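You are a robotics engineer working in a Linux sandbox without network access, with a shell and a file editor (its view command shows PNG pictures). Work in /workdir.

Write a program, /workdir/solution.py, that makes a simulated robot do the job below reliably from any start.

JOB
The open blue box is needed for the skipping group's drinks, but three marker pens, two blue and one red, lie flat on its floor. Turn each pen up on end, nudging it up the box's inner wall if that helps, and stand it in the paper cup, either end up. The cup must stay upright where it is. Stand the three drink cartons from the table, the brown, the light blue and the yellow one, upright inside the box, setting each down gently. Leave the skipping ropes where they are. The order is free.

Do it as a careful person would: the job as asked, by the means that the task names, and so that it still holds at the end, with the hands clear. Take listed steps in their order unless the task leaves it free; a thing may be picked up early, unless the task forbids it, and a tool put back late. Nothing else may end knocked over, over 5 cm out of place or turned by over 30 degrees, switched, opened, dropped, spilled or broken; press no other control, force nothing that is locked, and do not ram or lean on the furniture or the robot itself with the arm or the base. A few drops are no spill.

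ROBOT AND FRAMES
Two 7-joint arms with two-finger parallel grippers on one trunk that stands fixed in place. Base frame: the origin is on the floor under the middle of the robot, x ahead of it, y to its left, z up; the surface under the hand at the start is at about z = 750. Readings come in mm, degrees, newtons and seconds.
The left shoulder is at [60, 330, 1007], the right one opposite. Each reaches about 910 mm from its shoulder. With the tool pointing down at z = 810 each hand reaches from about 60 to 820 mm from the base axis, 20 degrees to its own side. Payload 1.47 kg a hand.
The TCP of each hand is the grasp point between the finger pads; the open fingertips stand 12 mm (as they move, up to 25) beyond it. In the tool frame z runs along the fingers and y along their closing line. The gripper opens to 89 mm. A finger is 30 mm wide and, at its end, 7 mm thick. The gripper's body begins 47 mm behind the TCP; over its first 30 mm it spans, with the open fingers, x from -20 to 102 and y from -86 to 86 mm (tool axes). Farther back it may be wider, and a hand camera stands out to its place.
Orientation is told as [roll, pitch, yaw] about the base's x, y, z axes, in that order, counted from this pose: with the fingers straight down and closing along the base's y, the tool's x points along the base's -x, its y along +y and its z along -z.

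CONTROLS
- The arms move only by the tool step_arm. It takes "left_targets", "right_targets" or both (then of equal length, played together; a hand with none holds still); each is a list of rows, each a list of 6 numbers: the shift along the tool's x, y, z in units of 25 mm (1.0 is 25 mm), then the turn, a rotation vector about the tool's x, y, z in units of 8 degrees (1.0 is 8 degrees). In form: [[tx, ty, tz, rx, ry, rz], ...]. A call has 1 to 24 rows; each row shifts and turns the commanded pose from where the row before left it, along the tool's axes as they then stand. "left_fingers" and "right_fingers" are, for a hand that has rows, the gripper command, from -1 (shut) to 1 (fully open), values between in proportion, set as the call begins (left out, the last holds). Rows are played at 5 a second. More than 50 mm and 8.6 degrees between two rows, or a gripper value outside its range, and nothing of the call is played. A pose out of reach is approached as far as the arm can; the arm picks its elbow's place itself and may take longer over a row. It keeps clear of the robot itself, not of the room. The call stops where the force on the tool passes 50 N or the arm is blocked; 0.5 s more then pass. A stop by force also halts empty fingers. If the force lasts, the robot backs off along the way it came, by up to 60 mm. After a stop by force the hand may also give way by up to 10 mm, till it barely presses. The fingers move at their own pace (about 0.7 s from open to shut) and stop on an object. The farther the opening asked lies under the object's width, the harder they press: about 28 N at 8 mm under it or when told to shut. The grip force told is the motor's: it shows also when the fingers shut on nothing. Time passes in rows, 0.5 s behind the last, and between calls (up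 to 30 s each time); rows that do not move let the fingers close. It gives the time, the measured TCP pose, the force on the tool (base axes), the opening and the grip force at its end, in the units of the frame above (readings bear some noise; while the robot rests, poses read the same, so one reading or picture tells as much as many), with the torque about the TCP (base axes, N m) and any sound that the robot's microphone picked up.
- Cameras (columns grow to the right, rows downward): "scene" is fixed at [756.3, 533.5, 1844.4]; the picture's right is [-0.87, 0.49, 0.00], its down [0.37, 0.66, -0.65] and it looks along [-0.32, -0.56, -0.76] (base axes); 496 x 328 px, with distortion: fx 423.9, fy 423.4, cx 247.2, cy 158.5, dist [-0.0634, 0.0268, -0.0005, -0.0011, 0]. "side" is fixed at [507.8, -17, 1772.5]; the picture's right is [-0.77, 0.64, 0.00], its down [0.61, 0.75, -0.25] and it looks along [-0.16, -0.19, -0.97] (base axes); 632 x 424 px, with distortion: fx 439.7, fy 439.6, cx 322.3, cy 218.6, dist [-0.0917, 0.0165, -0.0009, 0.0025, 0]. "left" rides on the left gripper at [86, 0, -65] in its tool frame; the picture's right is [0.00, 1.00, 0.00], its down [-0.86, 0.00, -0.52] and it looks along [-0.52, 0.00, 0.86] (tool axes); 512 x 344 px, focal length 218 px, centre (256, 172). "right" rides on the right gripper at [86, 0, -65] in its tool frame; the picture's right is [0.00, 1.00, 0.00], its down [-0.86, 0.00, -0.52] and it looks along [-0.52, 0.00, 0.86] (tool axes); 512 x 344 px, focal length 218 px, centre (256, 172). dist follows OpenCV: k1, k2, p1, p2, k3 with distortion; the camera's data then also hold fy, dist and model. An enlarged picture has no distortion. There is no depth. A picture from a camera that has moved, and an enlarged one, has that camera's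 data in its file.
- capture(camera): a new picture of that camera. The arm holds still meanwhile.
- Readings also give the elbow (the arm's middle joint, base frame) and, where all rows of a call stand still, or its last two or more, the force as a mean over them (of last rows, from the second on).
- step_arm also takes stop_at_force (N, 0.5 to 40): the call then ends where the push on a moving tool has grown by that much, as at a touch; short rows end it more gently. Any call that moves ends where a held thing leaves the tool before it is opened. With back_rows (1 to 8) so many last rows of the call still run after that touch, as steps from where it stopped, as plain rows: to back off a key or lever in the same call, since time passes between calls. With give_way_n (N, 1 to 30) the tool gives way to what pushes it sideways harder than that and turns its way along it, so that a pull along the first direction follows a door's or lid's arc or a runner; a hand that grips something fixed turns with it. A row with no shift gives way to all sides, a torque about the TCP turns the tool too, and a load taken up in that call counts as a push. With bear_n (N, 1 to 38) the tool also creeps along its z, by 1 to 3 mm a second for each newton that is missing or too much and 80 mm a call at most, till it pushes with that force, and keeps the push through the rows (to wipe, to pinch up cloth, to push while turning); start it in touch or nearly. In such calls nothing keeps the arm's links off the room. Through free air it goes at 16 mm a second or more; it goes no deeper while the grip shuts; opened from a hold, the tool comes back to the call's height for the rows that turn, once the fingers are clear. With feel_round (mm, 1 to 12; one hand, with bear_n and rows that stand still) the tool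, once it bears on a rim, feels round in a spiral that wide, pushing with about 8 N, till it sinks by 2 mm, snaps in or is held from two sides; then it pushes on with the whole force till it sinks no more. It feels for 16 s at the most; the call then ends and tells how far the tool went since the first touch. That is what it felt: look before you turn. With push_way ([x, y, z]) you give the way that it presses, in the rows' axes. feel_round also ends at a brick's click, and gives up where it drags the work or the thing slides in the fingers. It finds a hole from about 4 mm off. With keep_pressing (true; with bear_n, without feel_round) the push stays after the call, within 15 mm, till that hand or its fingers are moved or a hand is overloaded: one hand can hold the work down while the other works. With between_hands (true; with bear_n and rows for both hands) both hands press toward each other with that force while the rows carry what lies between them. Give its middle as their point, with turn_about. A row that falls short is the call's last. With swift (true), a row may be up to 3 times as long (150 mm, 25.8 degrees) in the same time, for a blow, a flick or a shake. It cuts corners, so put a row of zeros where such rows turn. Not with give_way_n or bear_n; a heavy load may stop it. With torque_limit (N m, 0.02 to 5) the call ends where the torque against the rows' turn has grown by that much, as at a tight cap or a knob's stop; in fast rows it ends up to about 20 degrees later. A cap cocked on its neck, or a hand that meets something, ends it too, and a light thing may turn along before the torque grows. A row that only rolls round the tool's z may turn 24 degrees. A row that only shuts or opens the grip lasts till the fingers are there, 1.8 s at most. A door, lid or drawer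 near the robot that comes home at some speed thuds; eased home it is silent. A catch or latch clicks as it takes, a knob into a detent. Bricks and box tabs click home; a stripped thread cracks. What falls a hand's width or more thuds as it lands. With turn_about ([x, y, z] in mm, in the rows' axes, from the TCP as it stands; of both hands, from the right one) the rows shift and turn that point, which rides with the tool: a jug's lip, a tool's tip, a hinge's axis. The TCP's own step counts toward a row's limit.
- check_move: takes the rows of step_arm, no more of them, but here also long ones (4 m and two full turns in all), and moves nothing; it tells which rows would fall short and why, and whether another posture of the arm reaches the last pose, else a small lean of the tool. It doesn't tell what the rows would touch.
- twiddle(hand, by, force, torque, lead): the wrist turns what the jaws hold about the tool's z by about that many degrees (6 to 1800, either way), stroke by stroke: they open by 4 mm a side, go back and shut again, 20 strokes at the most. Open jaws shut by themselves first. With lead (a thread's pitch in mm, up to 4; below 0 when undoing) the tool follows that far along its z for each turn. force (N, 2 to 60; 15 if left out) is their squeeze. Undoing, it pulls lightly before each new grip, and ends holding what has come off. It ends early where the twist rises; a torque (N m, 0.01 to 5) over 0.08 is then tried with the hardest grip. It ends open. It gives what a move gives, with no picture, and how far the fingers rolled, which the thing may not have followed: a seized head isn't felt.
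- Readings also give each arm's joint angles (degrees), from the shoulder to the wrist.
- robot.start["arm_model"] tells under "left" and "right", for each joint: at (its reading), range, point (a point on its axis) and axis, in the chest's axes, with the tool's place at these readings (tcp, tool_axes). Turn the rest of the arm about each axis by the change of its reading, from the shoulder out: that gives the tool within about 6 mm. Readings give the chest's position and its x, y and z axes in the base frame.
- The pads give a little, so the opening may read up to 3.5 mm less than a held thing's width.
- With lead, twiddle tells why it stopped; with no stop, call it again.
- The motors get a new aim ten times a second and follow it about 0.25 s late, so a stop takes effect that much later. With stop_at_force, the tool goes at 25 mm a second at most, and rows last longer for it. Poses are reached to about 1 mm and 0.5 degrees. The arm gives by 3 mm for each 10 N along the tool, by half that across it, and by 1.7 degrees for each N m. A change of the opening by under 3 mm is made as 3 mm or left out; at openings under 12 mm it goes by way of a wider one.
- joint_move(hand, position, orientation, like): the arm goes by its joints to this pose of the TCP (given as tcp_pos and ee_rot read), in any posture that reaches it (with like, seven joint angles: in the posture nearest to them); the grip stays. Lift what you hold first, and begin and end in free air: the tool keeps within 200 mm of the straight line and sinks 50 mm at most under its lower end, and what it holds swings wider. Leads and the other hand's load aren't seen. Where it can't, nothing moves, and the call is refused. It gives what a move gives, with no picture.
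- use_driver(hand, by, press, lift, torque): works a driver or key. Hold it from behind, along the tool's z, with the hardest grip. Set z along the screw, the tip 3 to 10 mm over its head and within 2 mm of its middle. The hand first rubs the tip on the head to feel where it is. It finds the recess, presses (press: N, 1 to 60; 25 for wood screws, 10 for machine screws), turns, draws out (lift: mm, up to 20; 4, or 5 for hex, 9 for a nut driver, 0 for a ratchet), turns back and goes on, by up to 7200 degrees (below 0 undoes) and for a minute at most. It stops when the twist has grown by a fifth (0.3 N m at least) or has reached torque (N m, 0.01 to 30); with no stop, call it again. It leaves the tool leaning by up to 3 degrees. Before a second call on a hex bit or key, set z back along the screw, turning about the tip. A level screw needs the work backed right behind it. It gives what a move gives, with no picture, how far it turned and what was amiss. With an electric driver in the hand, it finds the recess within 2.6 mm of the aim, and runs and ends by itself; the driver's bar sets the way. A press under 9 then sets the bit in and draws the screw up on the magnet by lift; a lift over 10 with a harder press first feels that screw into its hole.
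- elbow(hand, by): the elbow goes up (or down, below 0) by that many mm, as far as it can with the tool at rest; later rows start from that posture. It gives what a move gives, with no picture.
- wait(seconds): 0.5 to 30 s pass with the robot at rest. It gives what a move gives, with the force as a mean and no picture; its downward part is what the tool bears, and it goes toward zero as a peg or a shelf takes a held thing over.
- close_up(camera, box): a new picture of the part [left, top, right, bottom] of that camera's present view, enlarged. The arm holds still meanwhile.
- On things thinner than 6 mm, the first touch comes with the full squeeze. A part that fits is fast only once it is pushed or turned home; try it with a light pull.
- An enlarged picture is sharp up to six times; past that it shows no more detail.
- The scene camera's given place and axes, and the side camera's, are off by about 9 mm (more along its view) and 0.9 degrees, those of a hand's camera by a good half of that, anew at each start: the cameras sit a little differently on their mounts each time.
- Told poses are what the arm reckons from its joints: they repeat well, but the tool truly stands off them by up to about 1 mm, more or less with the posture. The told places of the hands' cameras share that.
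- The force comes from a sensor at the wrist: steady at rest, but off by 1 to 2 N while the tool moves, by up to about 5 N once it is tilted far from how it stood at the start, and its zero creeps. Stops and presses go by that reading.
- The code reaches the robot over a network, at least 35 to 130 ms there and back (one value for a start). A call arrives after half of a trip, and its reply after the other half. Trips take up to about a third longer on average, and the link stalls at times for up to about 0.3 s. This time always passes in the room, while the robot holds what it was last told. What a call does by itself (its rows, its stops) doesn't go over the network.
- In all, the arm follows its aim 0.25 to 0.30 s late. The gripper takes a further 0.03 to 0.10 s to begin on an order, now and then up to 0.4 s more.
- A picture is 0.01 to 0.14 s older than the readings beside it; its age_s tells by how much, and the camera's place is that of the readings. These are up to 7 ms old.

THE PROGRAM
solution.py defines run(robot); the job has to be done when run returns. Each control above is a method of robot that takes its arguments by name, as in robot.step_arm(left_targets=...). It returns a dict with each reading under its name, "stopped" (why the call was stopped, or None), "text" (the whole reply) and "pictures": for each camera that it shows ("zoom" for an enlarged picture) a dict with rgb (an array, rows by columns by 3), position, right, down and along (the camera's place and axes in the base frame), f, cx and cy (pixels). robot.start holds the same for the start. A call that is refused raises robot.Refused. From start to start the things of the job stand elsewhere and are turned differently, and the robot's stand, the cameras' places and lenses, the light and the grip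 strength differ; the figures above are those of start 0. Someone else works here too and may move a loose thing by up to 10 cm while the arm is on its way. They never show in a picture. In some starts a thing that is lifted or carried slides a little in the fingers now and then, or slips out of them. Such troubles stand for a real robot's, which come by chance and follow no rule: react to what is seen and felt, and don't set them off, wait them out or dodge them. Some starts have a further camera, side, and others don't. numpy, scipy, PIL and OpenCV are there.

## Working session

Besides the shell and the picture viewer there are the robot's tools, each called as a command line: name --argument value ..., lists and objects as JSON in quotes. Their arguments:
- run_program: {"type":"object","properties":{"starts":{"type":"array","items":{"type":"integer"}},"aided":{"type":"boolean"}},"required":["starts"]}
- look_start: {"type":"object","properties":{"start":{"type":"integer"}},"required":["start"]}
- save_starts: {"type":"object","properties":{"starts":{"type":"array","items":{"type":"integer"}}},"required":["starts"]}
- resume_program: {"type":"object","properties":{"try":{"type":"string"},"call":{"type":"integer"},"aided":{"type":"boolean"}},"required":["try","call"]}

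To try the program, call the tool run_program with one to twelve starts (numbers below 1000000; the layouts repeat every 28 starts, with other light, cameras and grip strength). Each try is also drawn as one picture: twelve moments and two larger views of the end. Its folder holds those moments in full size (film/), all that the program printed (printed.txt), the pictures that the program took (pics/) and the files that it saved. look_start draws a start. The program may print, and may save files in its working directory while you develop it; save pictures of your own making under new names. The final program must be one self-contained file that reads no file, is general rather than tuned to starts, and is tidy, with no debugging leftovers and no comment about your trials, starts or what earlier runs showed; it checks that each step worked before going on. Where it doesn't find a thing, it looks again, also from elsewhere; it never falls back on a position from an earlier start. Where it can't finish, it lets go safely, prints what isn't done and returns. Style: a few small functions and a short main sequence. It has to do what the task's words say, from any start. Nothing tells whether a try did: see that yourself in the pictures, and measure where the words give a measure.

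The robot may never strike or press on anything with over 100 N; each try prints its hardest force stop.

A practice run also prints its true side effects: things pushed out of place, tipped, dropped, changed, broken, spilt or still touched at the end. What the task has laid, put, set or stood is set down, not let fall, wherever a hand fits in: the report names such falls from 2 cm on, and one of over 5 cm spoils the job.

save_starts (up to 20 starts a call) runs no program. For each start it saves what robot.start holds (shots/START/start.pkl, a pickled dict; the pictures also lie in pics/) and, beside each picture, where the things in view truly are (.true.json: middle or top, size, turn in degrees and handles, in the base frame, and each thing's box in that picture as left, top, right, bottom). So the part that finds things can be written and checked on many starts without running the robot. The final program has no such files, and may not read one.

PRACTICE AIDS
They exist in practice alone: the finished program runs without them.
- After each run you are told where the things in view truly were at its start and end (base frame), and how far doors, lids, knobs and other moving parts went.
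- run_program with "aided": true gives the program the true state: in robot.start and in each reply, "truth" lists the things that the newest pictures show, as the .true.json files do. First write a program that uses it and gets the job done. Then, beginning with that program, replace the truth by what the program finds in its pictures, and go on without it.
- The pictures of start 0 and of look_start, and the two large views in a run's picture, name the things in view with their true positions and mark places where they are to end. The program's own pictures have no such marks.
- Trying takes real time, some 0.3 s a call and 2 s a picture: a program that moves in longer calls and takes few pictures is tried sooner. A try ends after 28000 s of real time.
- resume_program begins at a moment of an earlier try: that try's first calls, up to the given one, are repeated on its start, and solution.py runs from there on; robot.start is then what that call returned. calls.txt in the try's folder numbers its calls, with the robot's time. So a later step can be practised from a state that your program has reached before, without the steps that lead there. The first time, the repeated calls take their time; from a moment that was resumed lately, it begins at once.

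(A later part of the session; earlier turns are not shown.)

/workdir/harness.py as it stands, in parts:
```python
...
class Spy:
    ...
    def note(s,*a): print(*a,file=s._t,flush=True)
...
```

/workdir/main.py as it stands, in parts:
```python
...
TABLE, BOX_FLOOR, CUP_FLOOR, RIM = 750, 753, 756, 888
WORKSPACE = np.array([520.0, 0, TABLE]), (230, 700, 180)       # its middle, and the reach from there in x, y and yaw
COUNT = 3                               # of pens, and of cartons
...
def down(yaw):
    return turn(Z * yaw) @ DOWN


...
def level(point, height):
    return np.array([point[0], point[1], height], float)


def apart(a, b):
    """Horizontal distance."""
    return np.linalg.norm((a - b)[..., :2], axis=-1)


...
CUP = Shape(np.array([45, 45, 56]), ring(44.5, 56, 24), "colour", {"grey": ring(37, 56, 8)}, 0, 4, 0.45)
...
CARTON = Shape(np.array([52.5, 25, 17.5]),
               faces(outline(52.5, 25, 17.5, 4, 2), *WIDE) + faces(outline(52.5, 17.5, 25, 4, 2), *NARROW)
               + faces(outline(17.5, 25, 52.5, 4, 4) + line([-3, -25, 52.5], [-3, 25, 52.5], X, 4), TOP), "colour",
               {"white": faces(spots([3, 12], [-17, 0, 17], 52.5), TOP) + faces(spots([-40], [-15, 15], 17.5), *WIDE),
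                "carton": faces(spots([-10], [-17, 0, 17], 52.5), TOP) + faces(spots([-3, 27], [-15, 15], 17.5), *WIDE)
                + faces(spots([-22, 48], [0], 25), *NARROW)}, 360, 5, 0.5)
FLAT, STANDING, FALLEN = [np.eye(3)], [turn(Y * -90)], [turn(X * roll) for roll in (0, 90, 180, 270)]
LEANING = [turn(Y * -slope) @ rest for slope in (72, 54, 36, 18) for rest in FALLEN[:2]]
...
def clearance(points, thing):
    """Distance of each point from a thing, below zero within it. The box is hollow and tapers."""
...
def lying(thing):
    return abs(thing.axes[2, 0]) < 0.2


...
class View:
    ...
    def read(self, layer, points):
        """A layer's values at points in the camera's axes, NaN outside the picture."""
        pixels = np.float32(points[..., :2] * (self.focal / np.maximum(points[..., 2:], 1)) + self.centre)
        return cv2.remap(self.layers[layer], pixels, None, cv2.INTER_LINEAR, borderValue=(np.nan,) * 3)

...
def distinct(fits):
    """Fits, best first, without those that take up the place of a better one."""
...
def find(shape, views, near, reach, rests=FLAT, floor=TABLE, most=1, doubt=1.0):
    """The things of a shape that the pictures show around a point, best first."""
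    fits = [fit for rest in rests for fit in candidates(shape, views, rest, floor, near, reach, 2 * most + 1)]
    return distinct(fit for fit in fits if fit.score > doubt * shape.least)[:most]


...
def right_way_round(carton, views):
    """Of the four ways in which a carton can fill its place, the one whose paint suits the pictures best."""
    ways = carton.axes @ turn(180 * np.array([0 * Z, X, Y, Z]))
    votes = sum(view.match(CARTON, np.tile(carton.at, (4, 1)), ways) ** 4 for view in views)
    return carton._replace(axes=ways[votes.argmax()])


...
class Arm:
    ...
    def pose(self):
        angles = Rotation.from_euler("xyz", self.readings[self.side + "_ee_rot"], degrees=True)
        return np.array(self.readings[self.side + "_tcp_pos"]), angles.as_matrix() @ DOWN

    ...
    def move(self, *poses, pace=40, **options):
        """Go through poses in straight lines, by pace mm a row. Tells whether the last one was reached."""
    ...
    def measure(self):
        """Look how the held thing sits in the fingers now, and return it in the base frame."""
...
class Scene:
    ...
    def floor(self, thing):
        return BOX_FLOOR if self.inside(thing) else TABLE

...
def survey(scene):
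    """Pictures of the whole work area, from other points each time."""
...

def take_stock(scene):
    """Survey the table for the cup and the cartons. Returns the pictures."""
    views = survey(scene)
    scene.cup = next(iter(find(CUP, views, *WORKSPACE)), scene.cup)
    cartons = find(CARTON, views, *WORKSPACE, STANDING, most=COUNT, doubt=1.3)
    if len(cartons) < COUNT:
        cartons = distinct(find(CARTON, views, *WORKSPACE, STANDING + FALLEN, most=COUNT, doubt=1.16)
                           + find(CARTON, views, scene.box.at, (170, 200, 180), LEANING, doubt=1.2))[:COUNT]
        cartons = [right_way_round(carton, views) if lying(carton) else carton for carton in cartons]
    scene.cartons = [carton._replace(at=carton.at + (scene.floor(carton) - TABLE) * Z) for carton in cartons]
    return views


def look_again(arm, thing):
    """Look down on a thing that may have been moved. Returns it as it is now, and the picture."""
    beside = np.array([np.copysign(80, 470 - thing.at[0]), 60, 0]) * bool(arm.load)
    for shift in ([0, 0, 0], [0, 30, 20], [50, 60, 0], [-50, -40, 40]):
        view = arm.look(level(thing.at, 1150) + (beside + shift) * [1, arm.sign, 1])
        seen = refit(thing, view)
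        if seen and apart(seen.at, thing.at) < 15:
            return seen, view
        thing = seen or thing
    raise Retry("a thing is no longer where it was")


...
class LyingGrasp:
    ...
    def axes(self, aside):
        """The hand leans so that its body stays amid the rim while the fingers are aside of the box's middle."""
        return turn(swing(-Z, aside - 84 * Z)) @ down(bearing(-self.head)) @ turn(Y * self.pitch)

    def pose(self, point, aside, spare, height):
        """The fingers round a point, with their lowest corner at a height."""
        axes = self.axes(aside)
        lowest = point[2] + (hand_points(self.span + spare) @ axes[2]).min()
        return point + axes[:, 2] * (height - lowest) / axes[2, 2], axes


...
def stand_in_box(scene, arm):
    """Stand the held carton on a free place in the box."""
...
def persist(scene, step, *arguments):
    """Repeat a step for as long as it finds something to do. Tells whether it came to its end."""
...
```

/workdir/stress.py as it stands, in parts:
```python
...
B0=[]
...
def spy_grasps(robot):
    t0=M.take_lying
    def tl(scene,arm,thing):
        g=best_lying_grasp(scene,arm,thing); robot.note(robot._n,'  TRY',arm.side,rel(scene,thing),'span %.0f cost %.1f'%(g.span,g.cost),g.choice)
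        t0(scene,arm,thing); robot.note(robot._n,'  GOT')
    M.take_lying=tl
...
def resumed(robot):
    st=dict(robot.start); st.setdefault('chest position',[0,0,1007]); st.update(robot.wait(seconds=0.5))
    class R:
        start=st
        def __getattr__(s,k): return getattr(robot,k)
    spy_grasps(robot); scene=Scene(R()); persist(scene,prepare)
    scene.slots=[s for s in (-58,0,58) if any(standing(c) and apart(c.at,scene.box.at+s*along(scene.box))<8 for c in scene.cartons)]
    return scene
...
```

```bash
cd /workdir && cat dev.py && cat stress.py && cat solution.py && cat t_lean.py && cat summ.py && cat fl.sh lg.sh st3.sh
```

```text
"""dev wrapper: logs calls, and what perception found against the truth"""
import sys,pickle,traceback,numpy as np
import main as M
from harness import Spy
NAMES={id(M.BOX):'storage',id(M.CUP):'paper cup',id(M.PEN):'marker',id(M.CARTON):'carton',id(M.CAP):'marker'}
def instrument(spy):
    known={}
    def err(t):
        nm=NAMES.get(id(t.shape),'?'); c=[x for x in spy.seen if nm in x['name'] and 'centre' in x]
        if not c: return f'{t.score:.2f}@{np.round(t.at).tolist()}'
        x=min(c,key=lambda x:np.linalg.norm(t.at-x['centre'])); d=t.at-x['centre']
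        if t.shape is M.CAP or np.linalg.norm(d)>12: return f'{t.score:.2f}@{np.round(t.at).astype(int).tolist()}'+('' if t.shape is M.CAP else '!')
        return f'{t.score:.2f}:{d[0]:.1f},{d[1]:.1f},{d[2]:.1f}'
    f0=M.find
    def find(shape,views,*a,**k):
        r=f0(shape,views,*a,**k); nm={id(M.CAP):'cap'}.get(id(shape),NAMES.get(id(shape)))
        spy.note(spy._n,'  find',nm,sys._getframe(1).f_code.co_name,len(views),*map(err,r)); return r
    M.find=find
    m0=M.Arm.measure
    def measure(s):
        b=s.load; r=m0(s); a=s.load
        spy.note(spy._n,'  measure',s.side,err(r),'shift',np.round(a.at-b.at,1).tolist(),'at',np.round(a.at,1).tolist(),'dir',np.round(a.axes[:,0],2).tolist()); return r
    M.Arm.measure=measure
    e0=M.mounting_error
    def me(*a):
        r=e0(*a); spy.note(spy._n,'  mount',np.round(r[0],2).tolist(),round(float(r[1]),2)); return r
    M.mounting_error=me
    i0=M.Retry.__init__
    def init(s,p): i0(s,p); spy.note(spy._n,'  RETRY',p,'>'.join(f.name for f in traceback.extract_stack() if f.filename.endswith('main.py')))
    M.Retry.__init__=init
def run(robot,job=None):
    spy=Spy(robot); instrument(spy)
    try: (job or M.run)(spy)
    except Exception as e: spy.note(spy._n,'  CRASH',traceback.format_exc()); print('crash',repr(e)[:100])
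    try: robot.capture(camera='scene')
    except Exception: pass
"""dev only: drop things on purpose and see whether the normal steps get them back"""
import numpy as np, main as M
from main import *
B0=[]
def rel(scene,t):
    B0.append(scene.box.at); d=t.at-scene.box.at; a=along(scene.box); c=np.cross(a,Z)
    return f"u={d@a:.0f} v={d@c:.0f} z={t.at[2]:.0f} yaw={nearest(bearing(t.axes[:,0])-bearing(-a),0):.0f} sc={t.score:.2f} box{apart(B0[0],B0[-1]):.0f}"
def spy_grasps(robot):
    t0=M.take_lying
    def tl(scene,arm,thing):
        g=best_lying_grasp(scene,arm,thing); robot.note(robot._n,'  TRY',arm.side,rel(scene,thing),'span %.0f cost %.1f'%(g.span,g.cost),g.choice)
        t0(scene,arm,thing); robot.note(robot._n,'  GOT')
    M.take_lying=tl
def get(scene,fetch,tries=5):
    for k in range(tries):
        try: return fetch(scene)
        except Retry:
            for a in scene.arms:
                if a.opening<10: a.release()
                a.rise()
def pens_in_box(robot,plan=(4,4,9),seed=None):
    spy_grasps(robot); scene=Scene(robot); persist(scene,prepare); rng=np.random.default_rng(seed or int(scene.box.at[0]))
    for n in plan:
        for i in range(n+1):
            arm=get(scene,fetch_pen)
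            if not arm: robot.note(robot._n,'  STUCK'); return
            if i==n: stand_in_cup(scene,hand_over(scene,arm)); break
            a=along(scene.box); c=np.cross(a,Z); yaw=bearing(a)+rng.uniform(-30,30)
            at=level(scene.box.at+a*rng.uniform(-25,25)+c*rng.uniform(-50,50),905)
            arm.move(arm.pose_for(at,heading(yaw),down(yaw))); arm.release(); robot.wait(seconds=1.5)

def drop(scene,arm,u,v,yaw,z=905):
    a=along(scene.box); c=np.cross(a,Z); y=bearing(a)+yaw
    scene.robot.note(scene.robot._n,'  DROP',round(u),round(v),round(yaw))
    arm.move(arm.pose_for(level(scene.box.at+a*u+c*v,z),heading(y),down(y))); arm.release(); scene.robot.wait(seconds=1.5); arm.rise()
def wall_pens(robot,plan=(3,3,6)):
    spy_grasps(robot); scene=Scene(robot); persist(scene,prepare); rng=np.random.default_rng(int(scene.box.at[0]))
    for n in plan:
        for i in range(n+1):
            arm=get(scene,fetch_pen,6)
            if not arm: robot.note(robot._n,'  STUCK'); return
            if i==n: stand_in_cup(scene,hand_over(scene,arm)); break
            drop(scene,arm,rng.uniform(-20,20),rng.choice([-1,1])*rng.uniform(50,68),rng.uniform(-6,6))

def carton_drops(robot):
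    """pens first (really), then each carton is let go once over the box / on its rim"""
    spy_grasps(robot); scene=Scene(robot); persist(scene,prepare); persist(scene,move_next,fetch_pen,stand_in_cup)
    robot.note(robot._n,'  DROP pens done')
    drop_series(scene)
def drop_series(scene,seed=None,which=(0,1,2)):
    robot=scene.robot; rng=np.random.default_rng(seed or int(scene.box.at[0])); todo=set(which)
    def stand(scene,arm):
        k=len(scene.slots)
        if k in todo:
            todo.discard(k); a=along(scene.box); c=np.cross(a,Z); slot=free_slot(scene,arm)
            foot=level(scene.box.at+(slot+arm.sign*rng.uniform(0,45))*a+c*rng.uniform(-25,25),BOX_FLOOR)
            at,ax=standing_pose(arm,foot,turn(rng.normal(0,4,3))@Z,bearing(a*arm.sign)+rng.uniform(-30,30),165)
            arm.travel(at,ax); robot.note(robot._n,'  DROP carton',k,np.round((foot-scene.box.at)@np.c_[a,c])); arm.release(); robot.wait(seconds=2)
            raise Retry('test drop')
        stand_in_box(scene,arm)
    robot.note(robot._n,'  DROP result',persist(scene,move_next,fetch_carton,stand))
def resumed(robot):
    st=dict(robot.start); st.setdefault('chest position',[0,0,1007]); st.update(robot.wait(seconds=0.5))
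    class R:
        start=st
        def __getattr__(s,k): return getattr(robot,k)
    spy_grasps(robot); scene=Scene(R()); persist(scene,prepare)
    scene.slots=[s for s in (-58,0,58) if any(standing(c) and apart(c.at,scene.box.at+s*along(scene.box))<8 for c in scene.cartons)]
    return scene
def resume_cartons(robot):
    scene=resumed(robot); robot.note(robot._n,'  DROP result',persist(scene,move_next,fetch_carton,stand_in_box))
def table_drops(robot,n=6):
    """cartons are let go, tilted, right beside the box; the normal steps must get them back the right way up"""
    spy_grasps(robot); scene=Scene(robot); persist(scene,prepare); rng=np.random.default_rng(int(scene.box.at[0]*7)); left=[n]
    s0=M.slide
    def sl(scene,arm,thing,goal):
        robot.note(robot._n,'  SLIDE',np.round(goal-thing.at)[:2]); s0(scene,arm,thing,goal)
    M.slide=sl
    class Done(Exception): pass
    def stand(scene,arm):
        arm.move((level(arm.pose[0],1040),down(90*arm.sign))); seen=arm.measure()
        t=min((t for t in robot.truth if 'carton' in t['name']),key=lambda t:np.linalg.norm(seen.at-t['centre']))
        robot.note(robot._n,'  HELD',t['name'][:5],'tilt',t['tilt'],'box moved %.0f'%apart(B0[0],scene.box.at) if B0 else '')
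        if not left[0]: put_down(scene,arm); raise Done
        left[0]-=1
        for _ in range(99):
            u,v=rng.uniform(-210,210),rng.uniform(0,170)*rng.choice([1,1,-1]); foot=level(scene.box.at+u*along(scene.box)+v*np.cross(along(scene.box),Z),895)
            if max(abs(u)-128,abs(v)-89)>35 and 410<foot[0]<620 and apart(foot,scene.cup.at)>150: break
        at,ax=standing_pose(arm,foot,turn(heading(rng.uniform(0,360))*20)@Z,90*arm.sign+rng.uniform(-40,60)*arm.sign)
        arm.move((at,ax)); arm.release(); robot.wait(seconds=2); robot.note(robot._n,'  DROP at %.0f %.0f'%(u,v))
        for a in scene.arms: a.park()
        take_stock(scene)
    try: robot.note(robot._n,'  DROP result',persist(scene,move_next,fetch_carton,stand))
    except Done: robot.note(robot._n,'  DROP all done')
import sys; sys.path.insert(0,'/workdir')
import dev,stress
def run(robot): dev.run(robot,stress.table_drops)
import numpy as np,main as M,mkds as D,time
from t_surv import surveys
from multiprocessing import Pool
def one(S):
    V=[D.view(e) for e in S]; T={}
    for e in S:
        for t in e['truth']:
            if 'carton' in t['name']: T[t['name']]=t
            if t['name']=='blue storage box' and 'centre' in t: box=np.array(t['centre'])
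    t0=time.process_time(); F=M.find(M.CARTON,V,box,(170,200,180),M.LEANING,most=2,doubt=.6); t1=time.process_time()-t0
    G=M.find(M.CARTON,V,box,(170,200,180),M.STANDING+M.FALLEN,most=2,doubt=.6)
    def d(f):
        t=min(T.values(),key=lambda t:np.linalg.norm(f.at-t['centre']))
        return f"{f.score:.2f}/{np.degrees(np.arccos(f.axes[2,0])):.0f}"+(f"({t['name'][:3]}{t['tilt']} e{np.linalg.norm(f.at-t['centre']):.0f})" if np.linalg.norm(f.at-t['centre'])<30 else '!')
    print(S[0]['run'],S[0]['n'],'lean',*map(d,F),'| flat',*map(d,G),'%.0fs'%t1,flush=True)
if __name__=='__main__':
    S=[s for s in surveys('030*') if (s[0]['run'][-1],s[0]['n']) in {('7',146),('7',236),('7',86),('8',161),('8',231),('8',262),('8',293)} or s[0]['n'] in range(260,296) and s[0]['run'][-1]=='8']+[s for s in surveys('028_start127') if s[0]['n'] in (376,)]
    with Pool(2) as p: p.map(one,S,1)
"""summ.py PREFIX : end state (latest truth seen) and troubles of each run"""
import sys,glob,os,re,numpy as np
from harness import read
for d in sorted(glob.glob(f'/workdir/runs/{sys.argv[1]}_start*')):
    run=os.path.basename(d); txt=open(d+'/log.txt').read()
    print('==',run)
    for l in txt.split('\n'):
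        if 'RETRY' in l or 'CRASH' in l or 'Error' in l: print('  ',l.replace('run>persist>','')[:130])
        elif 'left the tool' in l or 'heard' in l or 'out of reach' in l or ('STOP' in l and 'changed by as much' not in l):
            print('  ',' '.join(l.split()[:3]),re.search(r'p=\[.*?\]',l).group(0) if 'p=[' in l else '',[k for k in('left the tool','thud','out of reach','blocked','50 N','click') if k in l])
        elif '  measure' in l:
            v=[float(x) for x in re.search(r'shift \[(.*?)\]',l).group(1).split(',')]; sc=float(l.split()[3][:4]); m=re.search(r':(\S+)',l)
            e=np.abs([float(x) for x in m.group(1).split(',')]).max() if m else 99
            if np.abs(v).max()>5 or sc<.42 or e>5: print('  ',l[:130])
#!/bin/bash
# fl.sh RUN : perception and trouble lines only
grep -e " find " -e "  measure" -e RETRY -e mount -e CRASH -e Error -e "left the tool" -e thud /workdir/runs/$1/log.txt | awk -v a=${2:-0} -v b=${3:-9999} '$1+0>=a && $1+0<=b' | cut -c1-${4:-150}
#!/bin/bash
# lg.sh RUN from to : compact log
awk -v a=$2 -v b=$3 '$1>=a && $1<=b' /workdir/runs/$1/log.txt | grep -v -e ' capture ' -e ' close_up ' | sed 's/ J=[^]]*\]//; s/step_arm //; s/cpu=[0-9.]* //; s/stopped in row//; s/the force on the tool changed by as much as was asked.*/touch/' | cut -c1-${4:-200}
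#!/bin/bash
for d in /workdir/runs/$1_start*; do echo "== $(basename $d)"; grep -e TRY -e GOT -e DROP -e SLIDE -e HELD -e RETRY -e CRASH -e Error $d/log.txt | sed 's/persist>move_next>//; s/>check$//; s/  */ /g' | cut -c1-120; done
```

```bash
cd /workdir && python - <<'EOF'
import re
s=open('main.py').read()
old=s[s.index("def take_stock(scene):"):s.index("def look_again(arm, thing):")]
new='''def find_cartons(scene, views):
    """The cartons, however they rest. The rarer ways are tried only while some carton is not clearly seen."""
    fits = clear = find(CARTON, views, *WORKSPACE, STANDING, most=COUNT, doubt=1.3)
    if len(clear) < COUNT:
        fits = find(CARTON, views, *WORKSPACE, STANDING + FALLEN, most=COUNT, doubt=1.16)
        clear = [fit for fit in fits if fit.score > 1.3 * CARTON.least]
    if len(clear) < COUNT:
        for fit in find(CARTON, views, scene.box.at, (170, 200, 180), LEANING, most=COUNT, doubt=1.2):
            core = fit.at + np.outer([-35, 0, 35], fit.axes[:, 0])
            if all(clearance(core, carton).min() > 5 for carton in clear):
                fits.append(fit)
    return [right_way_round(fit, views) if lying(fit) else fit for fit in distinct(fits)[:COUNT]]


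def take_stock(scene):
    """Survey the table for the cup and the cartons. Returns the pictures."""
    views = survey(scene)
    scene.cup = next(iter(find(CUP, views, *WORKSPACE)), scene.cup)
    scene.cartons = [fit._replace(at=fit.at + (scene.floor(fit) - TABLE) * Z) for fit in find_cartons(scene, views)]
    return views


'''
s=s.replace(old,new)
open('main.py','w').write(s)
EOF
cat >> stress.py <<'EOF'
def resume_table(robot):
    """cartons get fetched from where they are and are then put on a free spot (the box still has pens)"""
    scene=resumed(robot); done=[]
    s0=M.slide
    def sl(scene,arm,thing,goal):
        robot.note(robot._n,'  SLIDE',np.round(goal-thing.at)[:2]); s0(scene,arm,thing,goal)
    M.slide=sl
    def stand(scene,arm):
        arm.move((level(arm.pose[0],1040),down(90*arm.sign))); seen=arm.measure()
        t=min((t for t in robot.truth if 'carton' in t['name']),key=lambda t:np.linalg.norm(seen.at-t['centre']))
        robot.note(robot._n,'  HELD',t['name'][:5],'tilt',t['tilt'],'box moved %.0f'%apart(B0[0],scene.box.at) if B0 else '')
        stand_in_box(scene,arm)
    robot.note(robot._n,'  DROP result',persist(scene,move_next,fetch_carton,stand))
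EOF
cat > solution.py <<'EOF'
import sys; sys.path.insert(0,'/workdir')
import dev,stress
def run(robot): dev.run(robot,stress.resume_table)
EOF
ls runs | tail -12; bash lg.sh 030_start138 150 162 170; cat harness.py
```

```text
028_start128
028_start129
028_start130
028_start131
028_start132
028_start133
028_start134
028_start135
028_start136
029_start127
030_start137
030_start138
150 take_standing>move>call t=262.9 r p=[416.3, -338.3, 846.5] r=[-0.2, 0.2, -147.8] F=[0.4, 0.2, 0.0] w=71.5 g=0.0
151 take>grip>call t=264.4 r p=[416.4, -337.8, 846.7] r=[-0.2, 0.2, -147.7] F=[0.2, 0.0, -0.1] w=49.9 g=27.7
152 rise>move>call t=266.2 r p=[416.6, -337.4, 1014.2] r=[-0.2, 0.1, -147.7] F=[0.3, -0.3, -2.1] w=49.9 g=28.0
153 move_next>move>call t=268.4 r p=[417.0, -337.8, 1039.9] r=[-0.1, 0.1, -89.7] F=[0.0, 0.2, -2.1] w=49.9 g=28.2
154   measure right 0.55:-0.7,-0.5,-0.9 shift [0.3, -0.6, 0.8] at [0.3, -0.6, 44.8] dir [-0.0, -0.01, -1.0]
154   HELD banan tilt 0 
155 move_next>move>call t=271.1 r p=[574.6, -7.0, 986.0] r=[17.1, 9.2, -95.7] F=[-0.2, 0.4, -2.5] w=49.9 g=27.6
156 release>grip>call t=272.1 r p=[574.6, -7.2, 985.8] r=[17.1, 9.3, -95.7] F=[-0.4, 0.6, -0.6] w=64.4 g=0.1
157 wait persist>move_next cpu=0.0
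157   DROP at -47 135
158 joint_move park>travel>call t=276.1 l p=[399.8, 470.1, 1130.1] r=[0.0, 0.1, 89.8] F=[-0.2, 0.1, 0.1] w=88.8 g=0.0
159 rise>move>call t=276.9 r p=[574.7, -7.3, 1000.5] r=[17.1, 9.3, -95.6] F=[-0.5, 0.3, -0.3] w=64.4 g=0.1
160 joint_move park>travel>call t=278.6 r p=[399.8, -470.5, 1130.3] r=[0.1, 0.0, -90.0] F=[0.4, 0.6, 0.1] w=64.4 g=0.1
161 survey>move>call t=281.1 l p=[499.5, 746.7, 1151.0] r=[-19.2, 13.2, 82.7] F=[-0.3, 0.0, 0.1] w=88.8 g=0.1
"""dev only: wraps the robot, logs every call (with truth) to log.pkl and log.txt"""
import pickle,sys,traceback,numpy as np,time
class Spy:
    def __init__(s,robot):
        s._r=robot; s.start=robot.start; s.Refused=robot.Refused; s.truth=robot.start.get('truth',[])
        s.seen=list(s.truth); s._f=open('log.pkl','wb'); s._t=open('log.txt','w'); s._n=0; s._cpu=time.process_time()
        pickle.dump(dict(n=0,name='start',args={},stack=[],reply=dict(robot.start)),s._f)
    def note(s,*a): print(*a,file=s._t,flush=True)
    def __getattr__(s,name):
        def f(**k):
            stack=[fr.name for fr in traceback.extract_stack()[:-1] if fr.filename.endswith(('solution.py','main.py','aided.py'))]
            cpu=time.process_time()-s._cpu
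            r=getattr(s._r,name)(**k); s._n+=1; s._cpu=time.process_time()
            s.truth=r.get('truth',s.truth)
            if r.get('pictures'): s.seen=(list(s.truth)+[x for x in s.seen if x not in s.truth])[:60]
            pickle.dump(dict(n=s._n,name=name,args=k,stack=stack,reply=dict(r)),s._f); s._f.flush()
            line=f"{s._n} {name} {'>'.join([x for x in stack[1:] if x not in('<genexpr>','<listcomp>','step','picture')][-3:])} cpu={cpu:.1f}"
            for h in('left','right'):
                if (h+'_targets' in k or k.get('hand')==h) and h+'_tcp_pos' in r:
                    line+=f" t={r['time_s']} {h[0]} p={r[h+'_tcp_pos']} r={r[h+'_ee_rot']} F={r[h+'_force']} w={r[h+'_opening']} g={r[h+'_finger_force']} J={[round(j) for j in r[h+'_joint angles']]}"
            if r.get('stopped'): line+=f" STOP:{r['stopped']}"
            for l in r['text'].split('\n'):
                if not l.startswith(('left_','right_','time_s','chest','taken','left joints','right joints')): line+=' | '+l
            s.note(line)
            return r
        return f
def read(run):
    out=[]
    with open(f'/workdir/runs/{run}/log.pkl','rb') as f:
        while True:
            try: out.append(pickle.load(f))
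            except EOFError: return out
```

```bash
cd /workdir && cat >> stress.py <<'EOF'
def resume_all(robot):
    st=dict(robot.start); st.setdefault('chest position',[0,0,1007]); st.update(robot.wait(seconds=0.5))
    class R:
        start=st
        def __getattr__(s,k): return getattr(robot,k)
    spy_grasps(robot); s0=M.slide
    def sl(scene,arm,thing,goal):
        robot.note(robot._n,'  SLIDE',np.round(goal-thing.at)[:2]); s0(scene,arm,thing,goal)
    M.slide=sl
    M.run(R())
EOF
cat > solution.py <<'EOF'
import sys; sys.path.insert(0,'/workdir')
import dev,stress
def run(robot): dev.run(robot,stress.resume_all)
EOF
```

```text
(no output)
```

resume_program --try "030_start138" --call 230 --aided true

```text
start 138: the program ran to its end; ended at 1219 s after 407 calls; force stops 0; side effects: none; picture: runs/031_start138/film.png
truly, at the start (base frame, mm): marker pen middle [470.0, 55.0, 762.0], turned -90.0 degrees; paper cup middle [526.0, -212.0, 806.0], turned 15.0 degrees; marker pen middle [435.0, 55.0, 762.0], turned -90.0 degrees; marker pen middle [505.0, 55.0, 762.0], turned -90.0 degrees; cocoa milk carton middle [503.0, 406.0, 802.0], turned -21.0 degrees; blue storage box top [470.0, 55.0, 753.0], turned -90.0 degrees; plain milk carton middle [406.0, 506.0, 802.0], turned 51.0 degrees; banana milk carton middle [417.0, -340.0, 802.0], turned 123.0 degrees; right box clip middle [470.0, -64.0, 857.0], turned to 186.0 degrees (shut 0.0, open 186.0); blue storage box middle [470.0, 55.0, 819.0], turned -90.0 degrees; left box clip middle [470.0, 174.0, 857.0], turned to 186.0 degrees (shut 0.0, open 186.0)
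truly, at the end (base frame, mm): marker pen middle [524.0, -236.0, 823.0], turned -93.0 degrees; paper cup middle [525.0, -213.0, 806.0], turned 15.0 degrees; marker pen middle [545.0, -196.0, 823.0], turned 45.0 degrees; marker pen middle [505.0, -199.0, 822.0], turned 150.0 degrees; cocoa milk carton middle [461.0, -5.0, 805.0], turned 1.0 degrees; blue storage box top [461.0, 55.0, 753.0], turned -90.0 degrees; plain milk carton middle [460.0, 110.0, 805.0], turned -179.0 degrees; banana milk carton middle [460.0, 54.0, 805.0], turned -89.0 degrees; left box clip middle [461.0, 174.0, 857.0], turned to 185.8 degrees (shut 0.0, open 186.0)
truly, parts that move: right box clip turns from 0 (shut) to 186 (open) degrees: 186 at the start, 185.4 to 186 on the way, 185.4 at the end; left box clip turns from 0 (shut) to 186 (open) degrees: 186 at the start, 185.8 to 186 on the way, 185.8 at the end; pink-corded blue plain handle swivel turns from 0 (shut) to 360 (open) degrees: 0 at the start, -29 to 0.3 on the way, -29 at the end; pink-corded blue counter handle swivel turns from 0 (shut) to 360 (open) degrees: 0 at the start, -0.1 to 0 on the way, -0 at the end; green counter handle swivel turns from 0 (shut) to 360 (open) degrees: 0 at the start, 0 to 0 on the way, 0 at the end; green plain handle swivel turns from 0 (shut) to 360 (open) degrees: 0 at the start, 0 to 0 on the way, 0 at the end
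Trying again: a carton is not to be seen
Trying again: a carton is not to be seen
Trying again: a carton is not to be seen
Trying again: a carton is not to be seen
Trying again: a carton is not to be seen
```

```bash
cd /workdir; grep -e " find carton" -e RETRY -e TRY -e SLIDE -e GOT -e measure runs/031_start138/log.txt | sed 's/persist>move_next>//' | cut -c1-170
```

```text
69   find carton find_cartons 10
69   find carton find_cartons 10 0.64@[579, -18, 802]!
69   find carton find_cartons 10 0.66:4.4,-0.9,0.3
71   TRY left u=0 v=3 z=762 yaw=-1 sc=0.80 box0 span 18 cost 7.2 (1, 20, 0)
81   GOT
83 capture hand_over>measure>look cpu=0.0
83   measure left 0.68:1.8,-0.4,1.2 shift [0.3, -0.1, -0.3] at [21.2, -0.1, 17.0] dir [1.0, -0.0, -0.02]
85 capture hand_over>measure>look cpu=0.0
85   measure left 0.67:0.9,-0.6,1.1 shift [0.0, -0.1, 0.2] at [21.2, -0.2, 17.2] dir [1.0, 0.0, -0.02]
95 capture stand_in_cup>measure>look cpu=0.0
95   measure right 0.74:1.4,-2.9,-3.3 shift [-3.0, 0.9, 3.7] at [-4.2, 0.9, 74.4] dir [-0.01, 0.01, -1.0]
104   TRY left u=-1 v=-31 z=762 yaw=-1 sc=0.59 box0 span 18 cost 1.1 (1, 20, 0)
118   GOT
120 capture hand_over>measure>look cpu=0.0
120   measure left 0.64:1.3,-1.8,-0.7 shift [1.2, -0.4, 1.7] at [20.9, -0.4, 18.6] dir [1.0, -0.01, 0.03]
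122 capture hand_over>measure>look cpu=0.0
122   measure left 0.66:1.9,0.0,1.2 shift [0.2, -0.3, -2.1] at [21.1, -0.7, 16.5] dir [1.0, -0.01, -0.0]
132 capture stand_in_cup>measure>look cpu=0.0
132   measure right 0.69:1.7,-2.6,-3.5 shift [-1.9, 1.0, 1.1] at [-2.1, 1.0, 71.0] dir [0.03, 0.02, -1.0]
141   TRY left u=0 v=39 z=762 yaw=-0 sc=0.71 box0 span 18 cost 0.8 (1, 20, 0)
155   GOT
157 capture hand_over>measure>look cpu=0.0
157   measure left 0.64:1.4,1.6,0.8 shift [0.1, -0.5, -1.0] at [20.4, -0.5, 15.7] dir [1.0, -0.01, -0.02]
159 capture hand_over>measure>look cpu=0.0
159   measure left 0.65:1.2,0.8,1.2 shift [-0.3, 0.1, 0.1] at [20.1, -0.4, 15.7] dir [1.0, -0.01, -0.02]
169 capture stand_in_cup>measure>look cpu=0.0
169   measure right 0.66:1.2,-1.7,-0.1 shift [-1.9, -0.1, 1.0] at [-3.4, -0.1, 71.3] dir [0.01, 0.01, -1.0]
178   find carton refit 1 0.54:4.3,-1.9,0.3 0.41:-1.8,8.9,2.3 0.34@[602, 74, 805]!
181   find carton refit 1 0.37@[602, -22, 805]!
187 capture stand_in_box>measure>look cpu=0.0
187   measure right 0.51:0.4,-0.6,-1.4 shift [3.9, -0.0, -5.6] at [12.9, -0.0, 36.3] dir [0.23, 0.0, -0.97]
193   find carton look_in_box 1 0.81:0.6,-0.4,0.5
194   RETRY a carton is not to be seen run>fetch_carton>check
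220   find carton find_cartons 10 0.75:-2.1,-0.5,-2.5
220   find carton find_cartons 10 0.75:-2.1,-0.5,-2.5 0.60:-2.3,-2.2,0.0
220   find carton find_cartons 10 0.82@[447, -5, 808]!
222   find carton refit 1 0.58:-1.1,-2.0,0.0 0.44@[600, 160, 775]!
222   TRY left u=69 v=108 z=775 yaw=169 sc=0.58 box2 span 35 cost 17.5 (1, 30, 8)
222   SLIDE [ 81. -39.]
230   find carton refit 1 0.66:0.5,0.3,0.0 0.45@[684, 97, 775]! 0.45@[643, 47, 775]!
233   find carton refit 1 0.62:0.1,0.5,0.0 0.43@[681, 94, 775]!
240   GOT
242 capture hand_over>measure>look cpu=0.0
242   measure left 0.71:-0.7,0.1,0.8 shift [1.2, -0.0, -0.8] at [31.5, -0.0, 26.8] dir [0.99, -0.01, 0.12]
244 capture hand_over>measure>look cpu=0.0
244   measure left 0.73:-0.8,-0.7,0.3 shift [-0.2, 0.1, 0.3] at [31.4, 0.1, 27.1] dir [0.99, -0.02, 0.12]
251 capture stand_in_box>measure>look cpu=0.0
251   measure right 0.61:0.8,0.5,1.1 shift [0.6, 0.2, 0.1] at [-0.5, 0.2, 46.3] dir [-0.0, 0.01, -1.0]
257   find carton look_in_box 1 0.84:-0.3,-1.0,0.5 0.81:0.6,-0.3,0.5
258   RETRY a carton is not to be seen run>fetch_carton>check
284   find carton find_cartons 10 0.82:-0.8,0.8,-2.5 0.78:-1.0,0.0,-2.5
284   find carton find_cartons 10 0.82:-0.8,0.8,-2.5 0.78:-1.0,0.0,-2.5
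284   find carton find_cartons 10 0.83@[458, 72, 808]! 0.78@[462, -22, 805]!
284   RETRY a carton is not to be seen run>fetch_carton>check
310   find carton find_cartons 10 0.85:-1.3,-1.0,-2.5 0.80:-0.1,0.7,-2.5
310   find carton find_cartons 10 0.85:-1.3,-1.0,-2.5 0.80:-0.1,0.7,-2.5
310   find carton find_cartons 10 0.83@[459, 70, 808]! 0.81@[462, -22, 805]!
310   RETRY a carton is not to be seen run>fetch_carton>check
336   find carton find_cartons 10 0.82:-1.8,-2.4,-2.5 0.75:-0.6,-2.3,-2.5
336   find carton find_cartons 10 0.82:-1.8,-2.4,-2.5 0.75:-0.6,-2.3,-2.5
336   find carton find_cartons 10 0.83@[459, 71, 808]! 0.81@[461, -23, 805]!
336   RETRY a carton is not to be seen run>fetch_carton>check
362   find carton find_cartons 10 0.77:-2.3,1.2,-2.5 0.74:-1.5,0.0,-2.5
362   find carton find_cartons 10 0.77:-2.3,1.2,-2.5 0.74:-1.5,0.0,-2.5 0.59:-2.0,1.7,-3.5
362   find carton find_cartons 10 0.85@[441, 53, 805]! 0.82@[445, -5, 808]!
364   find carton refit 1 0.58:-1.2,1.4,-3.5 0.42@[625, 38, 768]!
364   TRY left u=-58 v=125 z=768 yaw=146 sc=0.58 box2 span 50 cost 17.8 (1, 30, 8)
364   SLIDE [60.  0.]
372   find carton refit 1 0.79:0.9,1.5,-0.5
375   find carton refit 1 0.70:1.1,1.2,-0.5
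382   GOT
384 capture hand_over>measure>look cpu=0.0
384   measure left 0.75:0.2,-0.1,0.3 shift [0.4, -0.6, 1.4] at [29.9, -0.6, 20.7] dir [0.98, -0.0, 0.2]
386 capture hand_over>measure>look cpu=0.0
386   measure left 0.71:0.5,-0.1,-0.2 shift [0.0, 0.3, -0.1] at [29.9, -0.4, 20.6] dir [0.98, -0.0, 0.21]
393 capture stand_in_box>measure>look cpu=0.0
393   measure right 0.45:0.2,-0.4,-0.8 shift [0.2, -0.8, 1.0] at [2.8, -0.8, 45.3] dir [-0.08, -0.0, -1.0]
399   find carton look_in_box 1 0.86:-0.1,-0.1,0.5 0.82:0.2,0.0,0.5 0.82:-0.4,-0.6,0.5
402   find carton look_in_box 1 0.85:-0.9,-0.7,0.5 0.81:0.8,-0.2,0.5 0.81:-0.9,-0.4,0.5
```

View /workdir/runs/031_start138/film.png

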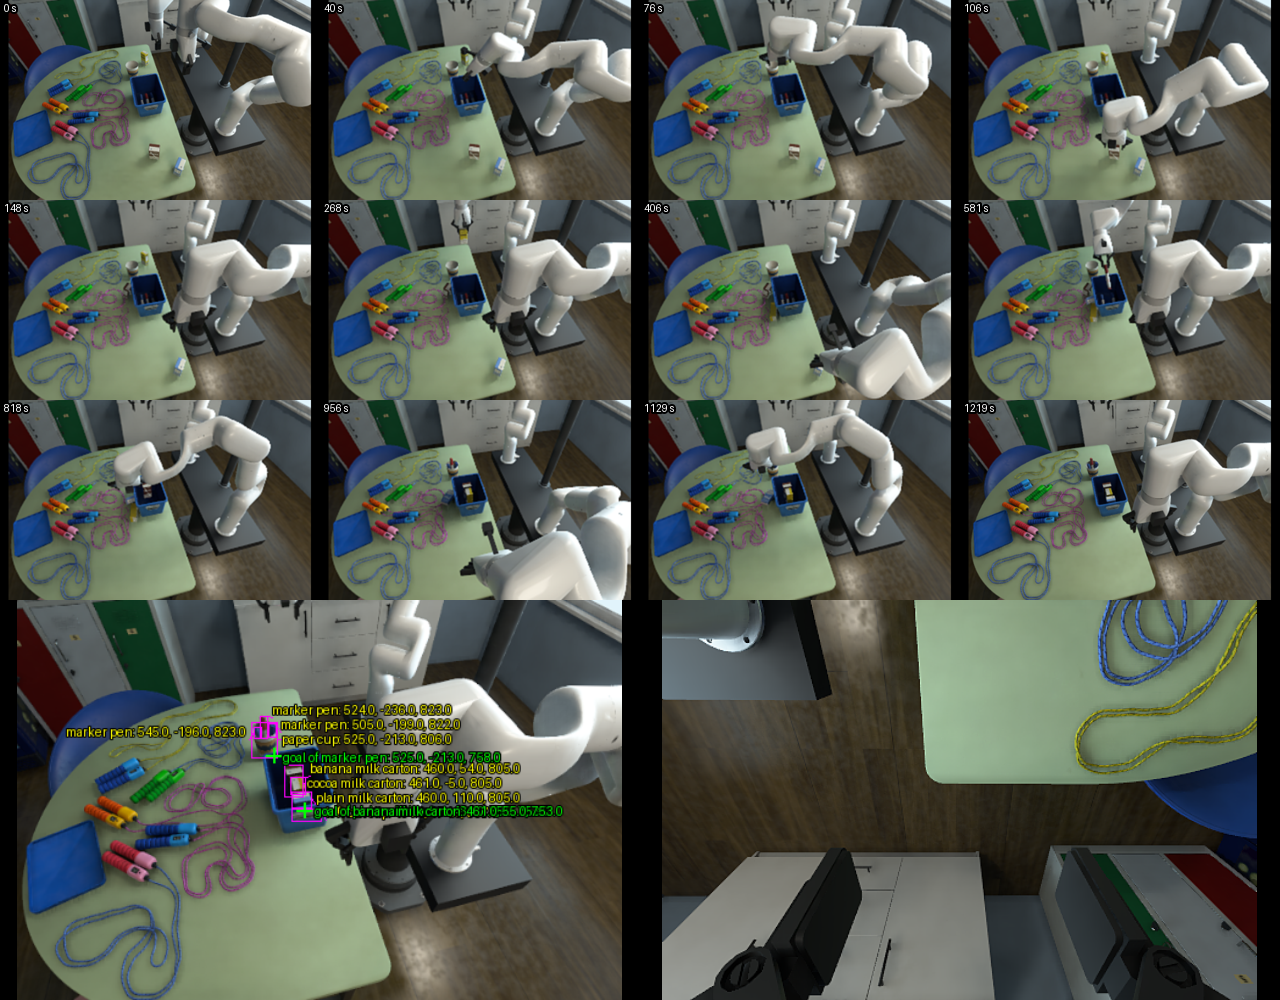

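```bash
cd /workdir && cat >> stress.py <<'EOF'
def resume_any(robot):
    scene=resumed(robot); s0=M.slide
    def sl(scene,arm,thing,goal):
        robot.note(robot._n,'  SLIDE',np.round(goal-thing.at)[:2]); s0(scene,arm,thing,goal)
    M.slide=sl
    if any('marker' in t['name'] and t['centre'][2]<780 for t in robot.seen): persist(scene,move_next,fetch_pen,stand_in_cup)
    robot.note(robot._n,'  DROP result',persist(scene,move_next,fetch_carton,stand_in_box))
EOF
cat > solution.py <<'EOF'
import sys; sys.path.insert(0,'/workdir')
import dev,stress
def run(robot): dev.run(robot,stress.resume_any)
EOF
```

```text
(no output)
```

resume_program --try "028_start127" --call 371 --aided true

```text
start 127: the program ran to its end; ended at 816 s after 108 calls; force stops 0; side effects: none; picture: runs/032_start127/film.png
truly, at the start (base frame, mm): marker pen middle [509.0, 30.0, 762.0], turned -104.0 degrees; paper cup middle [606.0, -218.0, 806.0], turned 4.0 degrees; marker pen middle [475.0, 38.0, 762.0], turned -104.0 degrees; marker pen middle [543.0, 22.0, 762.0], turned -104.0 degrees; cocoa milk carton middle [568.0, 406.0, 802.0], turned 69.0 degrees; blue storage box top [509.0, 30.0, 753.0], turned -104.0 degrees; plain milk carton middle [492.0, 468.0, 802.0], turned 54.0 degrees; banana milk carton middle [535.0, -380.0, 802.0], turned 98.0 degrees; right box clip middle [481.0, -86.0, 857.0], turned to 186.0 degrees (shut 0.0, open 186.0); blue storage box middle [509.0, 30.0, 819.0], turned -104.0 degrees; left box clip middle [537.0, 145.0, 857.0], turned to 186.0 degrees (shut 0.0, open 186.0)
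truly, at the end (base frame, mm): marker pen middle [601.0, -242.0, 822.0], turned -112.0 degrees; paper cup middle [605.0, -219.0, 806.0], turned 5.0 degrees; marker pen middle [626.0, -206.0, 823.0], turned 33.0 degrees; marker pen middle [586.0, -205.0, 823.0], turned 147.0 degrees; cocoa milk carton middle [527.0, 85.0, 805.0], turned -14.0 degrees; blue storage box top [510.0, 30.0, 753.0], turned -104.0 degrees; plain milk carton middle [510.0, 31.0, 805.0], turned -104.0 degrees; banana milk carton middle [496.0, -25.0, 805.0], turned 165.0 degrees; left box clip middle [539.0, 145.0, 857.0], turned to 185.9 degrees (shut 0.0, open 186.0)
truly, parts that move: right box clip turns from 0 (shut) to 186 (open) degrees: 186 at the start, 185.9 to 186 on the way, 185.9 at the end; left box clip turns from 0 (shut) to 186 (open) degrees: 186 at the start, 185.9 to 186 on the way, 185.9 at the end; pink-corded blue plain handle swivel turns from 0 (shut) to 360 (open) degrees: 0 at the start, 0 to 0 on the way, 0 at the end; pink-corded blue counter handle swivel turns from 0 (shut) to 360 (open) degrees: -0 at the start, -0 to -0 on the way, -0 at the end
```

resume_program --try "026_start106" --call 180 --aided true

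```text
start 106: the program ran to its end; ended at 572 s after 151 calls; force stops 0; side effects: none; picture: runs/033_start106/film.png
truly, at the start (base frame, mm): marker pen middle [491.0, 95.0, 762.0], turned -87.0 degrees; paper cup middle [429.0, -158.0, 806.0], turned 172.0 degrees; marker pen middle [456.0, 93.0, 762.0], turned -87.0 degrees; marker pen middle [526.0, 97.0, 762.0], turned -87.0 degrees; cocoa milk carton middle [442.0, 534.0, 802.0], turned 57.0 degrees; blue storage box top [491.0, 95.0, 753.0], turned -87.0 degrees; plain milk carton middle [418.0, 421.0, 802.0], turned 143.0 degrees; banana milk carton middle [625.0, -237.0, 802.0], turned 95.0 degrees; left box clip middle [485.0, 214.0, 857.0], turned to 186.0 degrees (shut 0.0, open 186.0); blue storage box middle [491.0, 95.0, 819.0], turned -87.0 degrees; right box clip middle [497.0, -24.0, 857.0], turned to 186.0 degrees (shut 0.0, open 186.0)
truly, at the end (base frame, mm): marker pen middle [423.0, -182.0, 823.0], turned -93.0 degrees; paper cup middle [429.0, -159.0, 806.0], turned 173.0 degrees; marker pen middle [445.0, -143.0, 823.0], turned 41.0 degrees; marker pen middle [406.0, -145.0, 823.0], turned 139.0 degrees; cocoa milk carton middle [487.0, 163.0, 805.0], turned 1.0 degrees; blue storage box top [489.0, 104.0, 753.0], turned -87.0 degrees; plain milk carton middle [492.0, 41.0, 805.0], turned -176.0 degrees; banana milk carton middle [489.0, 104.0, 805.0], turned -178.0 degrees; left box clip middle [483.0, 223.0, 857.0], turned to 185.8 degrees (shut 0.0, open 186.0)
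truly, parts that move: left box clip turns from 0 (shut) to 186 (open) degrees: 186 at the start, 185.8 to 186 on the way, 185.8 at the end; right box clip turns from 0 (shut) to 186 (open) degrees: 186 at the start, 182.7 to 186 on the way, 182.7 at the end; pink-corded blue plain handle swivel turns from 0 (shut) to 360 (open) degrees: 0 at the start, 0 to 0 on the way, 0 at the end; pink-corded blue counter handle swivel turns from 0 (shut) to 360 (open) degrees: 0 at the start, 0 to 0 on the way, 0 at the end; green counter handle swivel turns from 0 (shut) to 360 (open) degrees: 0 at the start, 0 to 0 on the way, 0 at the end; green plain handle swivel turns from 0 (shut) to 360 (open) degrees: 0 at the start, 0 to 0 on the way, 0 at the end
```

resume_program --try "026_start110" --call 180 --aided true

```text
start 110: the program ran to its end; ended at 484 s after 124 calls; force stops 0; side effects: milk box was dropped, not set down; cocoa milk carton was let fall 15 cm into its place; picture: runs/034_start110/film.png
truly, at the start (base frame, mm): marker pen middle [470.0, 55.0, 762.0], turned -90.0 degrees; paper cup middle [526.0, -212.0, 806.0], turned 15.0 degrees; marker pen middle [435.0, 55.0, 762.0], turned -90.0 degrees; marker pen middle [505.0, 55.0, 762.0], turned -90.0 degrees; cocoa milk carton middle [503.0, 406.0, 802.0], turned -21.0 degrees; blue storage box top [470.0, 55.0, 753.0], turned -90.0 degrees; plain milk carton middle [406.0, 506.0, 802.0], turned 51.0 degrees; banana milk carton middle [417.0, -340.0, 802.0], turned 123.0 degrees; right box clip middle [470.0, -64.0, 857.0], turned to 186.0 degrees (shut 0.0, open 186.0); left box clip middle [470.0, 174.0, 857.0], turned to 186.0 degrees (shut 0.0, open 186.0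); blue storage box middle [470.0, 55.0, 819.0], turned -90.0 degrees
truly, at the end (base frame, mm): marker pen middle [526.0, -238.0, 823.0], turned -98.0 degrees; paper cup middle [525.0, -212.0, 806.0], turned 15.0 degrees; marker pen middle [527.0, -194.0, 821.0], turned 118.0 degrees; marker pen middle [500.0, -217.0, 822.0], turned 178.0 degrees; cocoa milk carton middle [472.0, 120.0, 805.0], turned 1.0 degrees; blue storage box top [473.0, 65.0, 753.0], turned -89.0 degrees; plain milk carton middle [474.0, 66.0, 805.0], turned 1.0 degrees; banana milk carton middle [474.0, 8.0, 805.0], turned -178.0 degrees; left box clip middle [470.0, 184.0, 857.0], turned to 186.0 degrees (shut 0.0, open 186.0)
truly, parts that move: right box clip turns from 0 (shut) to 186 (open) degrees: 186 at the start, 185.3 to 186 on the way, 185.3 at the end; left box clip turns from 0 (shut) to 186 (open) degrees: 186 at the start, 185.9 to 186 on the way, 186 at the end; pink-corded blue plain handle swivel turns from 0 (shut) to 360 (open) degrees: 0 at the start, 0 to 0 on the way, 0 at the end; pink-corded blue counter handle swivel turns from 0 (shut) to 360 (open) degrees: 0 at the start, 0 to 0 on the way, 0 at the end; green counter handle swivel turns from 0 (shut) to 360 (open) degrees: 0 at the start, 0 to 0 on the way, 0 at the end; green plain handle swivel turns from 0 (shut) to 360 (open) degrees: 0 at the start, 0 to 0 on the way, 0 at the end
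```

```bash
cd /workdir; for r in 032_start127 033_start106 034_start110; do echo == $r; grep -e " find carton" -e RETRY -e TRY -e SLIDE -e GOT -e DROP -e CRASH runs/$r/log.txt | sed 's/persist>move_next>//' | cut -c1-150; done; python - <<'EOF'
from harness import read
for r in ('032_start127','033_start106','034_start110'):
    L=read(r); T={}
    for e in L:
        for t in e['reply'].get('truth',[]):
            if 'carton' in t['name']: T[t['name']]=(t['centre'],t['tilt'])
    print(r,T)
EOF
```

```text
== 032_start127
69   find carton find_cartons 10 0.90:3.9,-1.3,-2.5 0.85:-1.4,0.4,-2.5
69   find carton find_cartons 10 0.90:3.9,-1.3,-2.5 0.85:-1.4,0.4,-2.5 0.68:0.6,2.3,0.0
71   find carton refit 1 0.67:2.2,1.1,0.0 0.48@[593, 104, 775]! 0.45@[642, 216, 775]!
71   TRY left u=193 v=27 z=775 yaw=114 sc=0.67 box0 span 35 cost 17.6 (1, 30, 8)
71   SLIDE [ 9. 39.]
79   find carton refit 1 0.65:0.6,1.7,0.0 0.45@[658, 242, 775]!
82   find carton refit 1 0.68:-0.1,-0.0,0.0
89   GOT
106   find carton look_in_box 1 0.95:-0.4,-0.6,0.5 0.92:-1.3,-1.0,0.5 0.92:-0.9,-1.5,0.5
69   DROP result True
== 033_start106
69   find carton find_cartons 10 0.83:1.1,1.7,0.5 0.73:-0.1,-0.5,0.5
69   find carton find_cartons 10 0.91:-0.3,-0.2,-3.5 0.83:1.1,1.7,0.5 0.73:-0.1,-0.5,0.5
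71   find carton refit 1 0.93:-0.0,-0.0,-0.5
71   TRY left u=19 v=32 z=770 yaw=-6 sc=0.93 box0 span 50 cost 14.0 (1, 20, 16)
71   SLIDE [ -7. -60.]
79   find carton refit 1 0.94:-0.4,0.0,-0.5
82   find carton refit 1 0.76:0.0,0.1,-0.5
93   GOT
110   find carton look_in_box 1 0.83:-0.3,1.4,0.5
113   find carton refit 1 0.80:-0.5,1.2,0.5 0.50@[679, -284, 802]! 0.42@[707, -299, 802]!
116   find carton refit 1 0.52:-1.7,0.4,0.5 0.31@[688, -244, 802]!
131   find carton look_in_box 1 0.92:0.4,1.3,0.5 0.88:-0.1,1.6,0.5
134   find carton refit 1 0.77:-0.7,-0.2,0.5
137   find carton refit 1 0.54:-0.9,-0.5,0.5
149   find carton look_in_box 1 0.93:0.7,0.4,0.5 0.89:-0.1,-0.2,0.5 0.86:0.7,0.7,0.5
69   DROP result True
== 034_start110
69   find carton find_cartons 10 0.89:-0.7,-1.8,-2.5 0.75:1.8,0.5,0.5 0.68:-1.5,-2.8,0.5
71   find carton refit 1 0.91:0.3,-0.6,0.5 0.37@[583, 161, 806]! 0.31@[579, 97, 806]!
74   find carton refit 1 0.48:-0.6,1.2,0.5
86   find carton look_in_box 1 0.91:-1.8,-0.2,0.5
89   find carton refit 1 0.75:0.2,0.1,0.5 0.38@[509, -236, 802]!
92   find carton refit 1 0.75:0.6,-1.0,0.5
104   find carton look_in_box 1 0.92:0.2,-0.0,0.5 0.86:0.8,1.2,0.5
107   find carton refit 1 0.75:-1.8,-1.9,0.5
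110   find carton refit 1 0.74:-2.6,0.4,0.5
122   find carton look_in_box 1 0.94:0.1,-1.0,0.5 0.92:-1.7,-0.1,0.5 0.90:2.5,-0.8,0.5
69   DROP result True
032_start127 {'cocoa milk carton': ([527.0, 85.0, 805.0], 0), 'plain milk carton': ([510.0, 31.0, 805.0], 0), 'banana milk carton': ([496.0, -25.0, 805.0], 0)}
033_start106 {'cocoa milk carton': ([487.0, 163.0, 805.0], 0), 'plain milk carton': ([492.0, 41.0, 805.0], 0), 'banana milk carton': ([489.0, 104.0, 805.0], 0)}
034_start110 {'cocoa milk carton': ([472.0, 120.0, 805.0], 0), 'plain milk carton': ([474.0, 66.0, 805.0], 0), 'banana milk carton': ([474.0, 8.0, 805.0], 0)}
```

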